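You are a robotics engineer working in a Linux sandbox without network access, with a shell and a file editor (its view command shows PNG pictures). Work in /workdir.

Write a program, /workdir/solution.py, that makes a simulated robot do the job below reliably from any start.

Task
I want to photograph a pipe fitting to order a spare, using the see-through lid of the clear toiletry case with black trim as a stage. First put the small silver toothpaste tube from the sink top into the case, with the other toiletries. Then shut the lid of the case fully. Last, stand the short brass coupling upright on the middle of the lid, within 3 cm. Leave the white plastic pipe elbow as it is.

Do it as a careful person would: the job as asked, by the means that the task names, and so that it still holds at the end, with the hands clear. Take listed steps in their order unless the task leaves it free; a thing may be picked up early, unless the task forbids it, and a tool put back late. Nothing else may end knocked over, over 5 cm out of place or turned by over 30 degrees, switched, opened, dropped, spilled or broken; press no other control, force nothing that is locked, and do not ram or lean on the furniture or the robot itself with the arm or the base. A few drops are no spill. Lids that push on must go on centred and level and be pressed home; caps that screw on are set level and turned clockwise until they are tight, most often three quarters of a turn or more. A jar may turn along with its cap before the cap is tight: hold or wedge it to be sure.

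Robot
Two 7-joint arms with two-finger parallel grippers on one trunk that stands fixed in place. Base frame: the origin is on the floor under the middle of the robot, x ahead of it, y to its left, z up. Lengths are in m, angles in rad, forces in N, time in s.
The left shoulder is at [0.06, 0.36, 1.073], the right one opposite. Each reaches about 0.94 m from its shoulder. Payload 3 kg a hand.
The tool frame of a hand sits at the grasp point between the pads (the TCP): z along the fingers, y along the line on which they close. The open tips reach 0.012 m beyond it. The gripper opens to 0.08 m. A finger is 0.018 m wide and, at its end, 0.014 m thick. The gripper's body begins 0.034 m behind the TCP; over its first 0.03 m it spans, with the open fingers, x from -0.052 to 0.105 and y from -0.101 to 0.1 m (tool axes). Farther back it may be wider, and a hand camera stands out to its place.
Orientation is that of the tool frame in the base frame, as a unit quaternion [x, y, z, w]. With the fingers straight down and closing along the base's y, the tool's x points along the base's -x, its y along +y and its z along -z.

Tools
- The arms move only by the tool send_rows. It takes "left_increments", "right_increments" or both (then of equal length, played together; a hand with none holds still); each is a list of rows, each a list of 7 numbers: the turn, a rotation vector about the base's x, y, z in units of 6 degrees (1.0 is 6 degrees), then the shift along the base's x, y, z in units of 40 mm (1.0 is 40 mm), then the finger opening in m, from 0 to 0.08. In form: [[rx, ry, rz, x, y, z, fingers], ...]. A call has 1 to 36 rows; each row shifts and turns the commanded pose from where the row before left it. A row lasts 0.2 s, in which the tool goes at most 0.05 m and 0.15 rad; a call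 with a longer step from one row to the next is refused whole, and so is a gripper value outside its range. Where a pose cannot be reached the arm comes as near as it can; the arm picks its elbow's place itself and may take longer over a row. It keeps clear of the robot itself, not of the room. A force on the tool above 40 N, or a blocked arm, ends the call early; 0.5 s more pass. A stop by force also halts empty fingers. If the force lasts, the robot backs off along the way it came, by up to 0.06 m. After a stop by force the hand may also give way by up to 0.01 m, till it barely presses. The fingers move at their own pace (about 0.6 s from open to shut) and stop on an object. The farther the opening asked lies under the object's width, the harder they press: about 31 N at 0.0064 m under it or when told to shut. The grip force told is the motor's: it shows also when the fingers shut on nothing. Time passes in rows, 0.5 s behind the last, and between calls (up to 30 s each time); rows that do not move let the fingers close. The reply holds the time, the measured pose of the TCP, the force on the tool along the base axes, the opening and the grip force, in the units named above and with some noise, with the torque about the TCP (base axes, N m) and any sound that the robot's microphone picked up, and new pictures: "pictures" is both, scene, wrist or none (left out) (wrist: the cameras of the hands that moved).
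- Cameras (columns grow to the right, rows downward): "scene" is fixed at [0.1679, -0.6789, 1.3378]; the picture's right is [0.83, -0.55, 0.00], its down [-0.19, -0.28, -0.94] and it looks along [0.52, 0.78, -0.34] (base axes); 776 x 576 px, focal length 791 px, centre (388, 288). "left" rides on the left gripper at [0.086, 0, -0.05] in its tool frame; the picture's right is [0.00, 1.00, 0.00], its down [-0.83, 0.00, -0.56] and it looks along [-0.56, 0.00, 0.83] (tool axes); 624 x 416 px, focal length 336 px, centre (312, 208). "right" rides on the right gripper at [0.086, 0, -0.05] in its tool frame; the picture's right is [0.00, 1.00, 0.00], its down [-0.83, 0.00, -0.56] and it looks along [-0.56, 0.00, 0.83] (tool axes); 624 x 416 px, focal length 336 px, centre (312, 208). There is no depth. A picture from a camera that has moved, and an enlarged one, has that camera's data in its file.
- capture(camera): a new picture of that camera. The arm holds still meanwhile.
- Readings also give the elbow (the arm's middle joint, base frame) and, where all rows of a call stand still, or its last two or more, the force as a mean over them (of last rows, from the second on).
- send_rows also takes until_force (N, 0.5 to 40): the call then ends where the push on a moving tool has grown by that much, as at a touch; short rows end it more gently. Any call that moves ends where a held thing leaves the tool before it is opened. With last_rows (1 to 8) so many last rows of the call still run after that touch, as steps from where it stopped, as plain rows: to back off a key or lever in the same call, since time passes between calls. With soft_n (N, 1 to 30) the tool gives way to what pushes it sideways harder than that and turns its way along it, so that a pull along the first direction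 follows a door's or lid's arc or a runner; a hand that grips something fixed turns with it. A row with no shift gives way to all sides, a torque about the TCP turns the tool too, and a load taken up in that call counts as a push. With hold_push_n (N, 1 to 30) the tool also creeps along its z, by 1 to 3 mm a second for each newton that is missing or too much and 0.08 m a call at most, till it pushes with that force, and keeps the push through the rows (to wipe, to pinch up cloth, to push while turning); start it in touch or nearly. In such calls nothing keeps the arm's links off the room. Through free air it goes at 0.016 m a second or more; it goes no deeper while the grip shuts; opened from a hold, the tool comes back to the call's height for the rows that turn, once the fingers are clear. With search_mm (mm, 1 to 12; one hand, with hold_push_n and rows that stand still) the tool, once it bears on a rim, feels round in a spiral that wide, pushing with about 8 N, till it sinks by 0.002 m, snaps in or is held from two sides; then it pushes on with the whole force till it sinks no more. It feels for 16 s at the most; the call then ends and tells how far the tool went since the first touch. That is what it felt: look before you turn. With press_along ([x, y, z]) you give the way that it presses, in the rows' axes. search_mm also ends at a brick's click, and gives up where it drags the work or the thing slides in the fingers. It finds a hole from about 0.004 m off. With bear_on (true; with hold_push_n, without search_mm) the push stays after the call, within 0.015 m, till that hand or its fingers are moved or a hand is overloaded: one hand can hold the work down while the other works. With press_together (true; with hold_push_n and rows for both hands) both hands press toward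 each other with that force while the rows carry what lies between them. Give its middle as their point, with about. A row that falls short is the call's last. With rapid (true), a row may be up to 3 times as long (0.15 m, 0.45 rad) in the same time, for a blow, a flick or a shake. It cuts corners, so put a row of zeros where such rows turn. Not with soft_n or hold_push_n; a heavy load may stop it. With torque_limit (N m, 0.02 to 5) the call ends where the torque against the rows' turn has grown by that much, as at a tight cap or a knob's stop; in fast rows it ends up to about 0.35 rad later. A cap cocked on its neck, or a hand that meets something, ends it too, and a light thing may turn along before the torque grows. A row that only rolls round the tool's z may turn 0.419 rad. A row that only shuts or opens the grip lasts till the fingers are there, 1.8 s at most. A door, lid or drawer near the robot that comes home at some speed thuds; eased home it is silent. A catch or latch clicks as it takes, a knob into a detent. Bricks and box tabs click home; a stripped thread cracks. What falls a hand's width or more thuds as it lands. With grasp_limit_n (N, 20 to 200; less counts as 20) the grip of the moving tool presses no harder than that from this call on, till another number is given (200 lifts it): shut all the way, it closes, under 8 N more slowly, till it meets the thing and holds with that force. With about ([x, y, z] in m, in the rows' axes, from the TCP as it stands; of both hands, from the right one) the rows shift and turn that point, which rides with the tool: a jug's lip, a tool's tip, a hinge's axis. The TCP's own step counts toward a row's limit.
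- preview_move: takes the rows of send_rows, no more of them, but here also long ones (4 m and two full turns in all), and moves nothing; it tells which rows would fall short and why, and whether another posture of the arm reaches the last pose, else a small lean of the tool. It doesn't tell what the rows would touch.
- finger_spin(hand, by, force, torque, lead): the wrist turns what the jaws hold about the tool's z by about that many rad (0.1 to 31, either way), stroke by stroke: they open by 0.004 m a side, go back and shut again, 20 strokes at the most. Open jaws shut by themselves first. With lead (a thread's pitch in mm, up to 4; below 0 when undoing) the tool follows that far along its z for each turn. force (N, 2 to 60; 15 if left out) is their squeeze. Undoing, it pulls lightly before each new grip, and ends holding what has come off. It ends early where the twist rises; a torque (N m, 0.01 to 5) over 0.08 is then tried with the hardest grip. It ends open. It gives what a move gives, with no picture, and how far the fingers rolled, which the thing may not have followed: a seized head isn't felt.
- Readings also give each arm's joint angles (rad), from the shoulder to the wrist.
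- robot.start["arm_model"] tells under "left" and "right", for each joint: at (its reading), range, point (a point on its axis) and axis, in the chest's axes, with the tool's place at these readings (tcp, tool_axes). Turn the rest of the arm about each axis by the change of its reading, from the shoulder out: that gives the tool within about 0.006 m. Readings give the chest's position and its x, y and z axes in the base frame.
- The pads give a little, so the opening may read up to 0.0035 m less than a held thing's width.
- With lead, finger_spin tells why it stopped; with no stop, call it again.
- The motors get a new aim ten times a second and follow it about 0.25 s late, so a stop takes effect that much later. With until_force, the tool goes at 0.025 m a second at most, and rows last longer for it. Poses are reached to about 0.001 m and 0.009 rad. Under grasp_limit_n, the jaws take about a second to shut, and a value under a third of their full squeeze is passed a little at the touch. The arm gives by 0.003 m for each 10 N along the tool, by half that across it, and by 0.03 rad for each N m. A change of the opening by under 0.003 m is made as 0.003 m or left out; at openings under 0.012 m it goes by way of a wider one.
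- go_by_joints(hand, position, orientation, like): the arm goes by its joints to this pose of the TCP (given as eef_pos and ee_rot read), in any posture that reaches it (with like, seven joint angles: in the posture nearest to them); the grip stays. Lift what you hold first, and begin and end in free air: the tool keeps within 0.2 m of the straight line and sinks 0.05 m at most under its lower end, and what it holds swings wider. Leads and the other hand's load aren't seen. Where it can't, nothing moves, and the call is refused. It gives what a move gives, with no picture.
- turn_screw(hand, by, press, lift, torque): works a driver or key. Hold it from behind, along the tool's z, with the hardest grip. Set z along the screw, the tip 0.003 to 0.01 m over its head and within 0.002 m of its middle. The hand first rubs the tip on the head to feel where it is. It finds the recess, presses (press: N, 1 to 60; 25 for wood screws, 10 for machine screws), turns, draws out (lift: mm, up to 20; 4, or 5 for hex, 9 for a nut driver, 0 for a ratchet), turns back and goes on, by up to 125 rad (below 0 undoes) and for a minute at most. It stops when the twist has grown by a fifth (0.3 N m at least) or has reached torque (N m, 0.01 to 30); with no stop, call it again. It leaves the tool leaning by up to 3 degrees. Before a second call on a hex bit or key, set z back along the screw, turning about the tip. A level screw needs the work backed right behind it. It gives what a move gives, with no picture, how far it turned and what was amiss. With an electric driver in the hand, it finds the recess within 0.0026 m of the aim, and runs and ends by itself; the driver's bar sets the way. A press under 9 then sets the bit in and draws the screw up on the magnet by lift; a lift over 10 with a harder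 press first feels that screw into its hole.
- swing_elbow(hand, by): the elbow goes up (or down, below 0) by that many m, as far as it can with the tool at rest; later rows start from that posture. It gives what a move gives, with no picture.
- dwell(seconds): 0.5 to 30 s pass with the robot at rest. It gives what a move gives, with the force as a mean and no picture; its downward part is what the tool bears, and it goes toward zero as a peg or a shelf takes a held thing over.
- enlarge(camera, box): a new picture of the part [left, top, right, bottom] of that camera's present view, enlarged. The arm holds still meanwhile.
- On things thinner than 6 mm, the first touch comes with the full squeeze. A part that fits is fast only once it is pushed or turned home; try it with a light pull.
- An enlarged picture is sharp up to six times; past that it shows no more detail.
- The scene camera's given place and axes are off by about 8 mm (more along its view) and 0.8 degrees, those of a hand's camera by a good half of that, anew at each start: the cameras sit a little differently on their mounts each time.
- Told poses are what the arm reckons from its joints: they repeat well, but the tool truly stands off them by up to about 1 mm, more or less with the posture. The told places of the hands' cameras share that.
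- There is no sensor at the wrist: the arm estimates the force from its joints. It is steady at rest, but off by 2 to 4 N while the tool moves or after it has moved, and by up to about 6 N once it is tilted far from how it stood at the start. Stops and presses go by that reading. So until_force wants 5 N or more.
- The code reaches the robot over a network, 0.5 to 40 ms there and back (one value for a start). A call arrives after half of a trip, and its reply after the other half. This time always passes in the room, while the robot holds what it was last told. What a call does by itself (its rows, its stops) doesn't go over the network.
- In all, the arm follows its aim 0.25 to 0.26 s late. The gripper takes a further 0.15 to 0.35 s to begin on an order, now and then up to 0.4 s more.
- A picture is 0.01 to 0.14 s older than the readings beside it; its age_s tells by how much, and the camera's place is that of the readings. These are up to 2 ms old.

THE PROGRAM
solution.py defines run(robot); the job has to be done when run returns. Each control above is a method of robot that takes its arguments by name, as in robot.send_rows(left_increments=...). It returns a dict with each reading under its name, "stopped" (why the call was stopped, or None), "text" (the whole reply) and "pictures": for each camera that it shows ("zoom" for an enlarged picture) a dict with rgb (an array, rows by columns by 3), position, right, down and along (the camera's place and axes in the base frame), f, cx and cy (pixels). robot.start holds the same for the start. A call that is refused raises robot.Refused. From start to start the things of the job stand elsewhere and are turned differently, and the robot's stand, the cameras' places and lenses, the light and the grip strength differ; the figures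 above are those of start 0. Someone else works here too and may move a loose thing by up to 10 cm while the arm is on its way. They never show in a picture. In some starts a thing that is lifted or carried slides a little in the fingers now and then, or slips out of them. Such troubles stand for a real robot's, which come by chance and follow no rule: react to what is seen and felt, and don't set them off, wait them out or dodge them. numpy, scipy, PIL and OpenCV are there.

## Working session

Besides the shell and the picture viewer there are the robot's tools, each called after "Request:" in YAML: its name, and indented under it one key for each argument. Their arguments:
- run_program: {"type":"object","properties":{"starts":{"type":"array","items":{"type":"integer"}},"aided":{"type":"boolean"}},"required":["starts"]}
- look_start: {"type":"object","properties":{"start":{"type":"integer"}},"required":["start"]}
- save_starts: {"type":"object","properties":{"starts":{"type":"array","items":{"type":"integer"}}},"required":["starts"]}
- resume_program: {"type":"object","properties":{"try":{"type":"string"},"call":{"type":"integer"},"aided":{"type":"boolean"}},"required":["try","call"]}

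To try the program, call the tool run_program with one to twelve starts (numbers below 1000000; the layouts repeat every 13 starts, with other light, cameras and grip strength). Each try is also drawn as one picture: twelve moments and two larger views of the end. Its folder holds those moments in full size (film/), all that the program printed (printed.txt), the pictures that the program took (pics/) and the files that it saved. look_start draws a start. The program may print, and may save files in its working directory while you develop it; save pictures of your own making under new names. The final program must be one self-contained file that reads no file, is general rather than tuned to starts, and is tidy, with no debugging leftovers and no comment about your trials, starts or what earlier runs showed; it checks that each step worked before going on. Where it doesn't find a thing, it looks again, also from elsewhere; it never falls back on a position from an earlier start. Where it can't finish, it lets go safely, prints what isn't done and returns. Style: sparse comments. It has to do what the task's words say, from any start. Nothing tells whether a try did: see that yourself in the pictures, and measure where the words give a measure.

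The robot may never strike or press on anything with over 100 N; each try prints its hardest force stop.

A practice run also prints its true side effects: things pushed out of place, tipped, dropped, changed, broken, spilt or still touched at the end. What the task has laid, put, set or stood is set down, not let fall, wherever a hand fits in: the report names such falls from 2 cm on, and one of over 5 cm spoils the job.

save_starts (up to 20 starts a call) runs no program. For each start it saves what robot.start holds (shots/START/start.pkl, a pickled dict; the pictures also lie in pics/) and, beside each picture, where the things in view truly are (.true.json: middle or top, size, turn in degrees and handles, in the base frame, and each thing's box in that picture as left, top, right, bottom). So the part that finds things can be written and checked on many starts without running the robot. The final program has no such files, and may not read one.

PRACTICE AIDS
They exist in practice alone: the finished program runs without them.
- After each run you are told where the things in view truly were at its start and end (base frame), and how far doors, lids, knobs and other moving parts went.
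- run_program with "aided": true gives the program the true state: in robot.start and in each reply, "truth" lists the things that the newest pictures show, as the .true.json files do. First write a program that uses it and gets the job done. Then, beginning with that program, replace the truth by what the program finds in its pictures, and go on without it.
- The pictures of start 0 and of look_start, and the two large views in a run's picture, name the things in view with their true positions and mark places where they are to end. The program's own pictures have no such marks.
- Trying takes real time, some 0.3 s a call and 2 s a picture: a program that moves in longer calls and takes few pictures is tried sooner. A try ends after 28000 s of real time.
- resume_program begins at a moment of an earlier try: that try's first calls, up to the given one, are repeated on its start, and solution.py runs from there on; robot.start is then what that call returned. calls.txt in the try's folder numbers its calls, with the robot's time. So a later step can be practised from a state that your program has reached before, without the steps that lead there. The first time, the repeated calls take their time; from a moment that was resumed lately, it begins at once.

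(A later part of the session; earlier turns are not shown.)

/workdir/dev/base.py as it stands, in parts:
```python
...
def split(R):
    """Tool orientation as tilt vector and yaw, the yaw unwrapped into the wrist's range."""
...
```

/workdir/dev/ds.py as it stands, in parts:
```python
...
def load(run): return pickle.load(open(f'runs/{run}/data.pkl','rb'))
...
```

View /workdir/runs/026_start86/film.png

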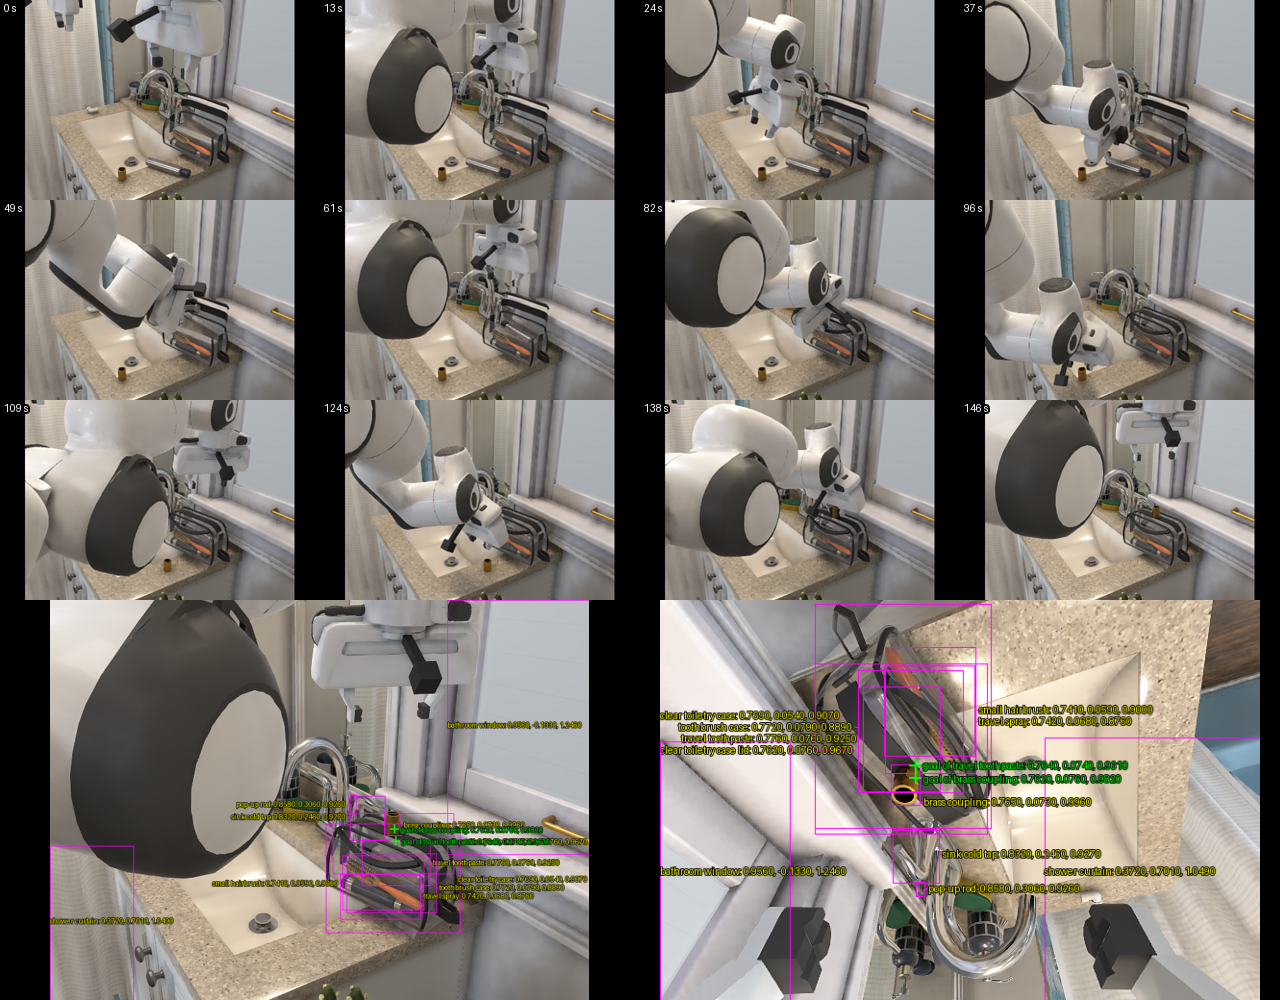

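```bash
cd /workdir && cmp solution.py runs/026_start86/solution.py && echo same; cat dev/raw.py; for s in 78 86 87 89 79; do echo "== $s"; awk '{printf "%s:%s:%s ", $1,$2,substr($4,1,3)}' runs/026_start$s/calls.txt | fold -w 220; echo; ls runs/026_start$s/pics | wc -l; done; ls runs/026_start86/pics | head -8; cat runs/026_start86/pics/$(ls runs/026_start86/pics | grep json | sed -n 8p)
```

```text
same
import json, glob
def rawpics(run):
    out=[]
    for f in sorted(glob.glob(f'runs/{run}/pics/*_right.json')):
        j=json.load(open(f)); j['rgb']=np.array(Image.open(f[:-5]+'.png').convert('RGB')); out.append(j)
    return out
== 78
1:1.9:sen 2:4.1:sen 3:4.1:cap 4:6.6:sen 5:6.7:cap 6:8.8:sen 7:8.8:cap 8:10.6:pre 9:12.9:sen 10:12.9:cap 11:13.0:pre 12:15.3:sen 13:15.3:cap 14:15.5:pre 15:17.1:sen 16:17.1:cap 17:17.2:pre 18:20.1:sen 19:20.1:cap 20:20.8:
pre 21:22.8:sen 22:22.8:cap 23:22.9:pre 24:25.8:sen 25:25.8:cap 26:26.7:pre 27:28.3:sen 28:28.3:cap 29:28.4:pre 30:31.4:sen 31:31.4:cap 32:32.3:pre 33:32.3:pre 34:34.3:sen 35:34.3:cap 36:37.6:sen 37:37.7:cap 38:38.9:sen 
39:38.9:pre 40:41.0:sen 41:41.0:cap 42:41.1:pre 43:44.0:sen 44:44.0:cap 45:44.8:pre 46:46.1:sen 47:46.2:cap 48:46.2:pre 49:49.2:sen 50:49.2:cap 51:50.1:pre 52:50.2:pre 53:52.1:sen 54:52.1:cap 55:55.2:sen 56:55.3:cap 57:5
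7.7:sen 58:59.3:sen 59:61.1:sen 60:61.1:cap 61:65.8:sen 62:65.9:cap 63:67.2:sen 64:70.7:sen 65:71.8:sen 66:73.1:sen 67:73.2:pre 68:75.9:sen 69:75.9:cap 70:76.0:pre 71:78.3:sen 72:78.3:cap 73:78.5:pre 74:81.9:sen 75:81.9:
cap 76:84.7:sen 77:86.4:sen 78:91.5:sen 79:92.7:sen 80:93.8:sen 81:93.8:pre 82:95.5:sen 83:95.5:cap 84:98.9:sen 85:99.8:sen 86:100.8:sen 87:101.7:sen 88:102.8:sen 89:102.9:pre 90:104.6:sen 91:104.6:cap 92:104.7:pre 93:10
7.0:sen 94:107.1:cap 95:107.3:pre 96:107.3:pre 97:110.6:sen 98:110.7:cap 99:114.4:sen 100:114.5:cap 101:116.9:sen 102:118.0:sen 103:123.3:sen 104:123.4:cap 105:125.4:sen 106:125.4:cap 107:127.4:sen 108:129.1:sen 109:130.
2:sen 110:131.8:sen 111:131.8:pre 112:132.9:sen 113:133.0:cap 114:133.0:pre 115:135.3:sen 116:135.4:cap 117:137.2:sen 
72
== 86
1:1.4:sen 2:3.0:sen 3:3.0:cap 4:4.8:sen 5:4.8:cap 6:7.0:sen 7:7.0:cap 8:8.8:pre 9:10.8:sen 10:10.8:cap 11:10.8:pre 12:13.2:sen 13:13.2:cap 14:13.3:pre 15:15.0:sen 16:15.0:cap 17:15.0:pre 18:18.0:sen 19:18.0:cap 20:18.7:p
re 21:20.2:sen 22:20.2:cap 23:20.2:pre 24:23.1:sen 25:23.1:cap 26:24.0:pre 27:25.3:sen 28:25.3:cap 29:25.4:pre 30:28.3:sen 31:28.3:cap 32:29.1:pre 33:29.1:pre 34:33.9:sen 35:33.9:cap 36:36.9:sen 37:36.9:cap 38:39.2:sen 3
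9:40.8:sen 40:42.1:sen 41:42.1:cap 42:49.0:sen 43:49.0:cap 44:50.4:sen 45:53.8:sen 46:54.9:sen 47:56.2:sen 48:56.2:pre 49:58.9:sen 50:58.9:cap 51:58.9:pre 52:61.4:sen 53:61.4:cap 54:61.5:pre 55:65.0:sen 56:65.0:cap 57:67
.7:sen 58:69.2:sen 59:74.5:sen 60:76.0:sen 61:77.1:sen 62:77.2:pre 63:78.7:sen 64:78.7:cap 65:82.0:sen 66:82.9:sen 67:83.8:sen 68:84.7:sen 69:86.0:sen 70:86.0:pre 71:87.8:sen 72:87.8:cap 73:87.8:pre 74:90.2:sen 75:90.2:c
ap 76:90.5:pre 77:90.5:pre 78:92.8:sen 79:92.8:cap 80:96.0:sen 81:96.0:cap 82:98.2:sen 83:99.8:sen 84:103.5:sen 85:103.5:cap 86:104.7:sen 87:105.8:sen 88:107.3:sen 89:107.3:pre 90:109.3:sen 91:109.3:cap 92:109.3:pre 93:1
11.8:sen 94:111.8:cap 95:112.5:pre 96:113.8:sen 97:113.8:cap 98:113.8:pre 99:116.7:sen 100:116.7:cap 101:117.4:pre 102:118.7:sen 103:118.7:cap 104:118.7:pre 105:121.7:sen 106:121.7:cap 107:122.1:pre 108:122.1:pre 109:124
.0:sen 110:124.0:cap 111:127.2:sen 112:127.2:cap 113:129.5:sen 114:131.1:sen 115:132.6:sen 116:132.6:cap 117:134.6:sen 118:134.6:cap 119:136.6:sen 120:138.4:sen 121:139.6:sen 122:141.1:sen 123:141.1:pre 124:142.2:sen 125
:142.2:cap 126:142.2:pre 127:144.6:sen 128:144.6:cap 129:146.4:sen 
78
== 87
1:1.7:sen 2:3.6:sen 3:3.6:cap 4:5.5:sen 5:5.5:cap 6:7.6:sen 7:7.6:cap 8:9.4:pre 9:10.8:sen 10:10.8:cap 11:10.9:pre 12:13.2:sen 13:13.2:cap 14:13.4:pre 15:14.9:sen 16:14.9:cap 17:15.0:pre 18:18.0:sen 19:18.0:cap 20:18.7:p
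re 21:20.2:sen 22:20.2:cap 23:20.3:pre 24:23.3:sen 25:23.3:cap 26:24.5:pre 27:25.7:sen 28:25.7:cap 29:25.7:pre 30:28.6:sen 31:28.6:cap 32:29.5:pre 33:29.6:pre 34:30.9:sen 35:30.9:cap 36:34.1:sen 37:34.2:cap 38:36.7:sen 3
9:38.4:sen 40:40.5:sen 41:40.5:cap 42:42.1:sen 43:43.0:sen 44:43.0:pre 45:44.5:sen 46:44.5:cap 47:44.6:pre 48:46.9:sen 49:46.9:cap 50:47.1:pre 51:48.4:sen 52:48.4:cap 53:48.5:pre 54:51.4:sen 55:51.4:cap 56:52.1:pre 57:53
.7:sen 58:53.7:cap 59:53.7:pre 60:56.6:sen 61:56.6:cap 62:57.6:pre 63:57.6:pre 64:61.0:sen 65:61.0:cap 66:64.1:sen 67:64.1:cap 68:66.6:sen 69:68.4:sen 70:70.2:sen 71:70.2:cap 72:73.7:sen 73:73.7:cap 74:75.1:sen 75:78.4:s
en 76:79.8:sen 77:81.1:sen 78:81.2:pre 79:83.7:sen 80:83.7:cap 81:83.7:pre 82:86.0:sen 83:86.1:cap 84:86.2:pre 85:89.5:sen 86:89.6:cap 87:92.3:sen 88:94.2:sen 89:99.5:sen 90:100.9:sen 91:102.0:sen 92:102.0:pre 93:103.5:s
en 94:103.6:cap 95:106.7:sen 96:107.6:sen 97:108.5:sen 98:109.8:sen 99:109.9:pre 100:111.6:sen 101:111.6:cap 102:111.7:pre 103:114.1:sen 104:114.1:cap 105:114.3:pre 106:114.3:pre 107:116.7:sen 108:116.7:cap 109:119.9:sen
 110:119.9:cap 111:122.3:sen 112:123.9:sen 113:128.6:sen 114:128.7:cap 115:130.7:sen 116:130.7:cap 117:132.7:sen 118:134.4:sen 119:135.5:sen 120:137.0:sen 121:137.1:pre 122:138.2:sen 123:138.2:cap 124:138.2:pre 125:140.6
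:sen 126:140.6:cap 127:142.5:sen 
78
== 89
1:2.1:sen 2:4.3:sen 3:4.3:cap 4:6.8:sen 5:6.8:cap 6:8.9:sen 7:8.9:cap 8:10.5:pre 9:11.8:sen 10:11.8:cap 11:11.8:pre 12:14.1:sen 13:14.1:cap 14:14.3:pre 15:15.9:sen 16:15.9:cap 17:15.9:pre 18:18.9:sen 19:18.9:cap 20:19.5:
pre 21:21.0:sen 22:21.0:cap 23:21.1:pre 24:23.9:sen 25:23.9:cap 26:25.0:pre 27:26.1:sen 28:26.1:cap 29:26.1:pre 30:29.2:sen 31:29.2:cap 32:30.0:pre 33:30.0:pre 34:33.7:sen 35:33.7:cap 36:36.8:sen 37:36.8:cap 38:38.1:sen 
39:38.1:pre 40:40.2:sen 41:40.2:cap 42:40.2:pre 43:43.1:sen 44:43.1:cap 45:43.8:pre 46:45.8:sen 47:45.8:cap 48:45.9:pre 49:48.8:sen 50:48.8:cap 51:49.5:pre 52:49.5:pre 53:54.6:sen 54:54.6:cap 55:57.9:sen 56:57.9:cap 57:6
0.1:sen 58:61.7:sen 59:63.2:sen 60:63.2:cap 61:67.3:sen 62:67.3:cap 63:68.6:sen 64:71.9:sen 65:73.5:sen 66:74.8:sen 67:74.8:pre 68:77.2:sen 69:77.2:cap 70:77.2:pre 71:79.5:sen 72:79.5:cap 73:79.7:pre 74:83.0:sen 75:83.0:
cap 76:85.7:sen 77:87.4:sen 78:93.3:sen 79:94.8:sen 80:95.9:sen 81:95.9:pre 82:97.4:sen 83:97.4:cap 84:100.8:sen 85:101.7:sen 86:102.6:sen 87:103.5:sen 88:104.4:sen 89:106.3:sen 90:106.3:pre 91:108.0:sen 92:108.0:cap 93:
108.0:pre 94:110.3:sen 95:110.3:cap 96:110.6:pre 97:110.6:pre 98:116.7:sen 99:116.7:cap 100:119.9:sen 101:119.9:cap 102:122.3:sen 103:123.4:sen 104:124.7:sen 105:124.7:cap 106:126.5:sen 107:126.5:cap 108:128.5:sen 109:13
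0.1:sen 110:131.2:sen 111:132.7:sen 112:132.8:pre 113:137.3:sen 114:137.3:cap 115:137.3:pre 116:139.6:sen 117:139.6:cap 118:141.3:sen 
72
== 79
1:2.1:sen 2:3.9:sen 3:3.9:cap 4:5.6:sen 5:5.6:cap 6:7.8:sen 7:7.8:cap 8:9.4:pre 9:10.7:sen 10:10.7:cap 11:10.7:pre 12:13.0:sen 13:13.0:cap 14:13.2:pre 15:14.7:sen 16:14.7:cap 17:14.7:pre 18:17.6:sen 19:17.6:cap 20:18.2:p
re 21:19.7:sen 22:19.7:cap 23:19.8:pre 24:22.5:sen 25:22.5:cap 26:23.5:pre 27:24.7:sen 28:24.7:cap 29:24.8:pre 30:27.7:sen 31:27.7:cap 32:28.5:pre 33:28.5:pre 34:31.4:sen 35:31.4:cap 36:34.5:sen 37:34.5:cap 38:36.7:sen 3
9:38.5:sen 40:40.5:sen 41:40.5:cap 42:46.2:sen 43:46.2:cap 44:47.5:sen 45:50.8:sen 46:51.9:sen 47:53.2:sen 48:53.3:pre 49:55.6:sen 50:55.6:cap 51:55.6:pre 52:57.9:sen 53:57.9:cap 54:58.1:pre 55:61.4:sen 56:61.4:cap 57:64
.1:sen 58:66.0:sen 59:71.3:sen 60:72.7:sen 61:73.8:sen 62:73.8:pre 63:75.3:sen 64:75.3:cap 65:78.6:sen 66:79.5:sen 67:80.4:sen 68:81.3:sen 69:82.2:sen 70:83.5:sen 71:83.5:pre 72:85.2:sen 73:85.2:cap 74:85.3:pre 75:87.6:s
en 76:87.6:cap 77:87.9:pre 78:87.9:pre 79:89.5:sen 80:89.5:cap 81:92.7:sen 82:92.7:cap 83:94.8:sen 84:96.7:sen 85:98.0:sen 86:98.0:cap 87:100.0:sen 88:100.0:cap 89:101.9:sen 90:103.6:sen 91:104.9:sen 92:106.4:sen 93:106.
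4:pre 94:107.5:sen 95:107.5:cap 96:107.6:pre 97:109.9:sen 98:109.9:cap 99:111.8:sen 
60
000_left.json
000_left.png
000_right.json
000_right.png
000_scene.json
000_scene.png
003_right.json
003_right.png
{"position": [0.6062, 0.0373, 1.1681], "right": [-0.216, 0.9764, -0.0049], "down": [0.7777, 0.1752, 0.6038], "along": [0.5904, 0.1266, -0.7971], "f": 335.5, "cx": 312.0, "cy": 208.0, "age_s": 0.014}
```

View /workdir/runs/026_start87/film.png

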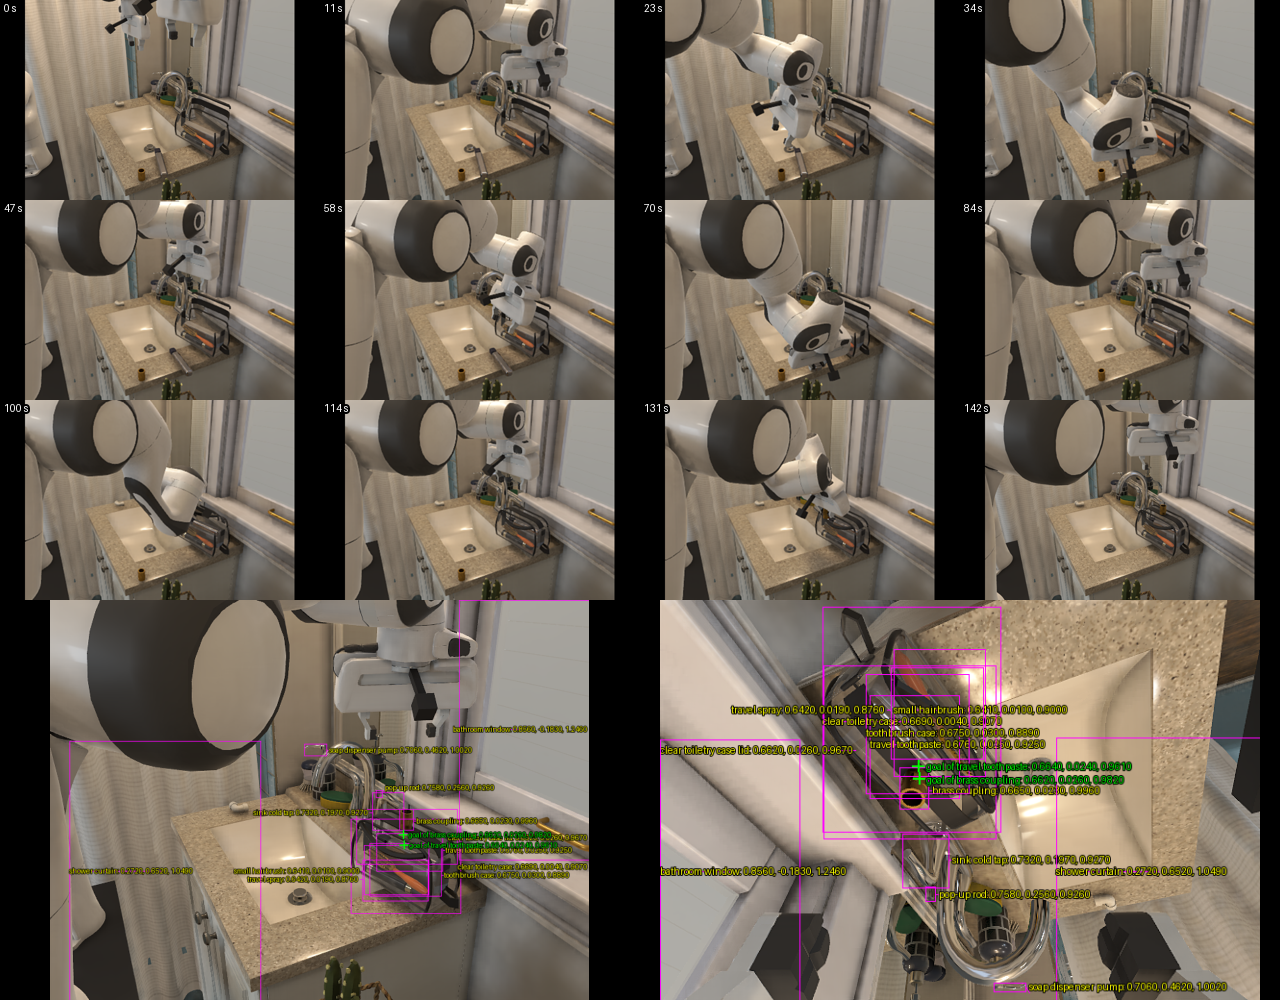

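View /workdir/runs/026_start78/film.png

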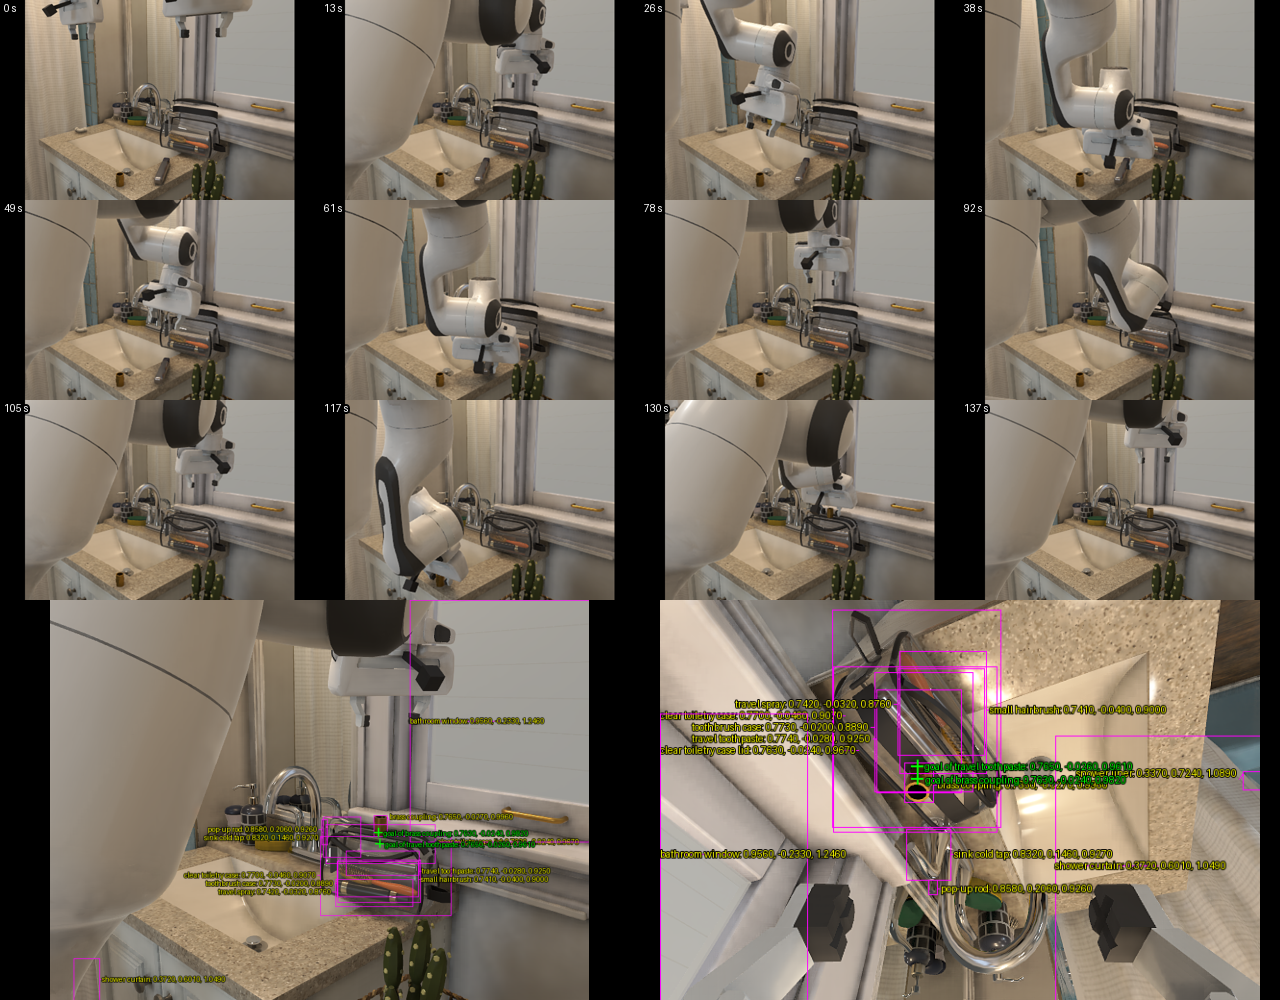

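View /workdir/runs/026_start89/film.png

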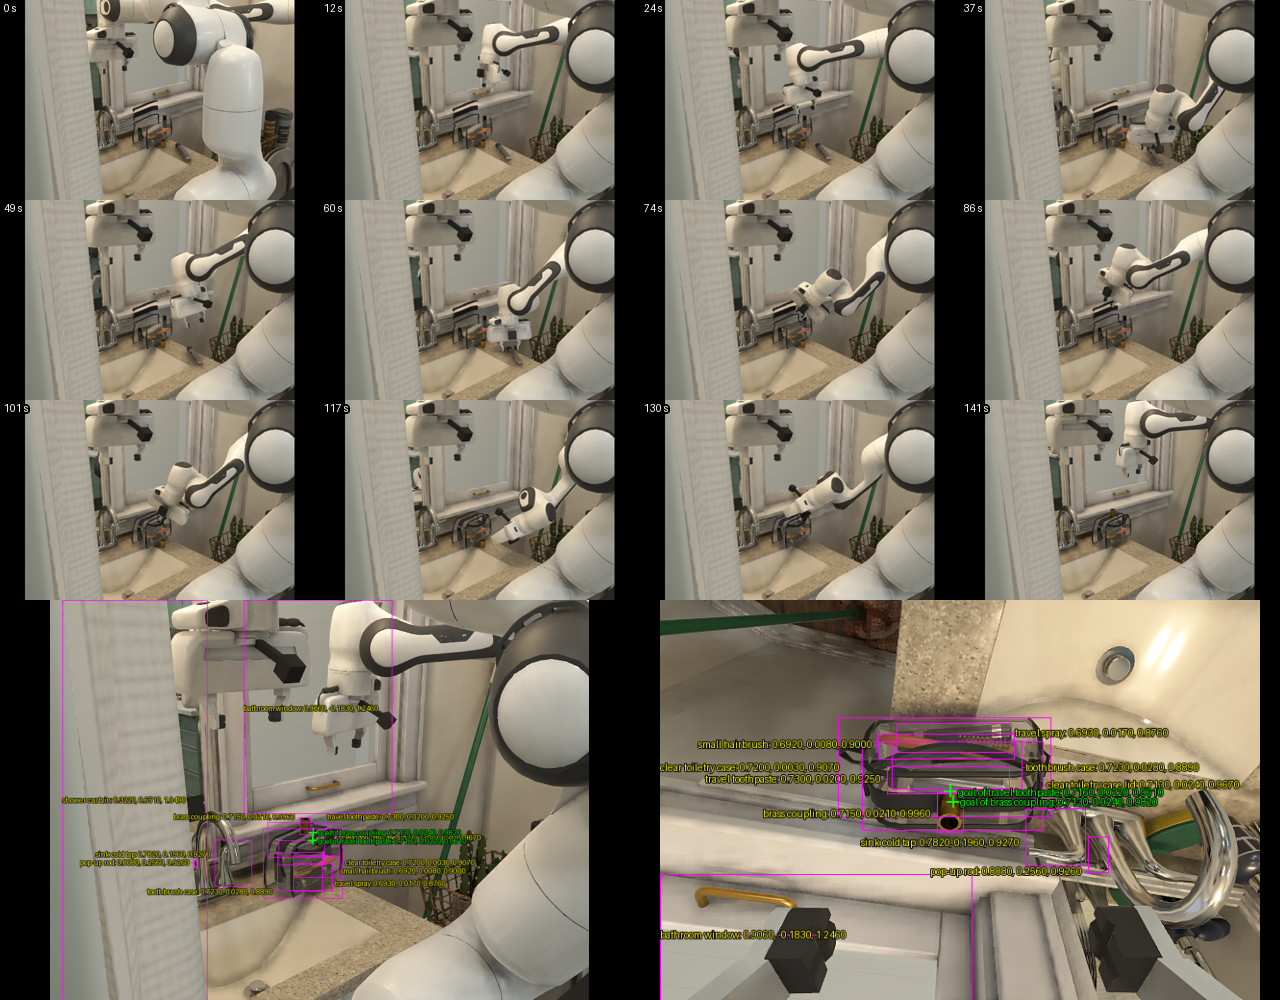

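```bash
cd /workdir && python3 - <<'E'
from PIL import Image, ImageDraw
import json
items=[(87,37),(87,41),(87,55),(87,71),(86,81),(86,85),(86,97),(86,116)]
W=Image.new('RGB',(4*416,2*278))
for i,(s,c) in enumerate(items):
    im=Image.open(f'runs/026_start{s}/pics/{c:03d}_right.png').convert('RGB').resize((416,278))
    j=json.load(open(f'runs/026_start{s}/pics/{c:03d}_right.json'))
    ImageDraw.Draw(im).text((4,4),f'{s} call {c} cam {j["position"]}',fill=(255,0,0))
    W.paste(im,(i%4*416,i//4*278))
W.save('/tmp/retries.png')
E
sed -n 38,45p runs/026_start87/calls.txt; tail -3 runs/026_start87/calls.txt
```

```text
38 36.7 s send_rows
39 38.4 s send_rows
40 40.5 s send_rows
41 40.5 s capture
42 42.1 s send_rows
43 43.0 s send_rows
44 43.0 s preview_move
45 44.5 s send_rows
125 140.6 s send_rows
126 140.6 s capture
127 142.5 s send_rowsTraceback (most recent call last):
  File "<stdin>", line 6, in <module>
    fp = builtins.open(filename, "rb")
FileNotFoundError: [Errno 2] No such file or directory: 'runs/026_start87/pics/037_right.png'
```

View /tmp/retries.png

```text
The path /tmp/retries.png does not exist. Please provide a valid path.
```

```bash
cd /workdir && ls runs/026_start87/pics | grep png | tr '\n' ' '; python3 - <<'E'
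from PIL import Image, ImageDraw
import json, glob
def pic(s,c):
    caps=[int(l.split()[0]) for l in open(f'runs/026_start{s}/calls.txt') if 'capture' in l]
    fs=[f for f in sorted(glob.glob(f'runs/026_start{s}/pics/*_right.png')) if '000_' not in f]
    assert len(fs)==len(caps),(len(fs),len(caps))
    return fs[caps.index(c)]
items=[(87,37),(87,41),(87,55),(87,71),(86,81),(86,85),(86,97),(86,116)]
W=Image.new('RGB',(4*416,2*278))
for i,(s,c) in enumerate(items):
    f=pic(s,c)
    im=Image.open(f).convert('RGB').resize((416,278))
    j=json.load(open(f[:-4]+'.json'))
    ImageDraw.Draw(im).text((4,4),f'{s} call {c} cam {j["position"]}',fill=(255,0,0))
    W.paste(im,(i%4*416,i//4*278))
W.save('/tmp/retries.png')
E
```

```text
000_left.png 000_right.png 000_scene.png 003_right.png 006_right.png 008_right.png 012_right.png 015_right.png 018_right.png 022_right.png 025_right.png 029_right.png 032_right.png 036_right.png 040_right.png 043_right.png 048_right.png 053_right.png 057_right.png 060_right.png 063_right.png 067_right.png 070_right.png 075_right.png 078_right.png 083_right.png 085_right.png 094_right.png 097_right.png 101_right.png 110_right.png 118_right.png 122_right.png 126_right.png 128_right.png 133_right.png 136_right.png 144_right.png 147_right.png 
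```

View /tmp/retries.png

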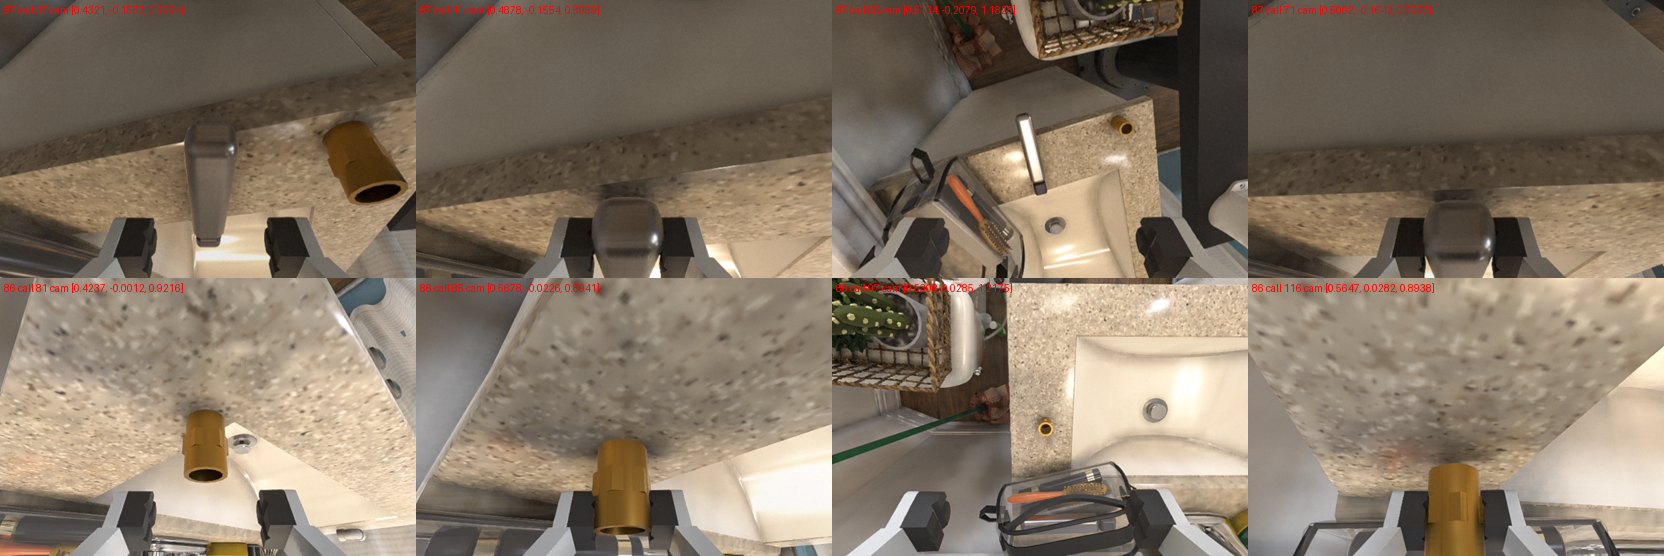

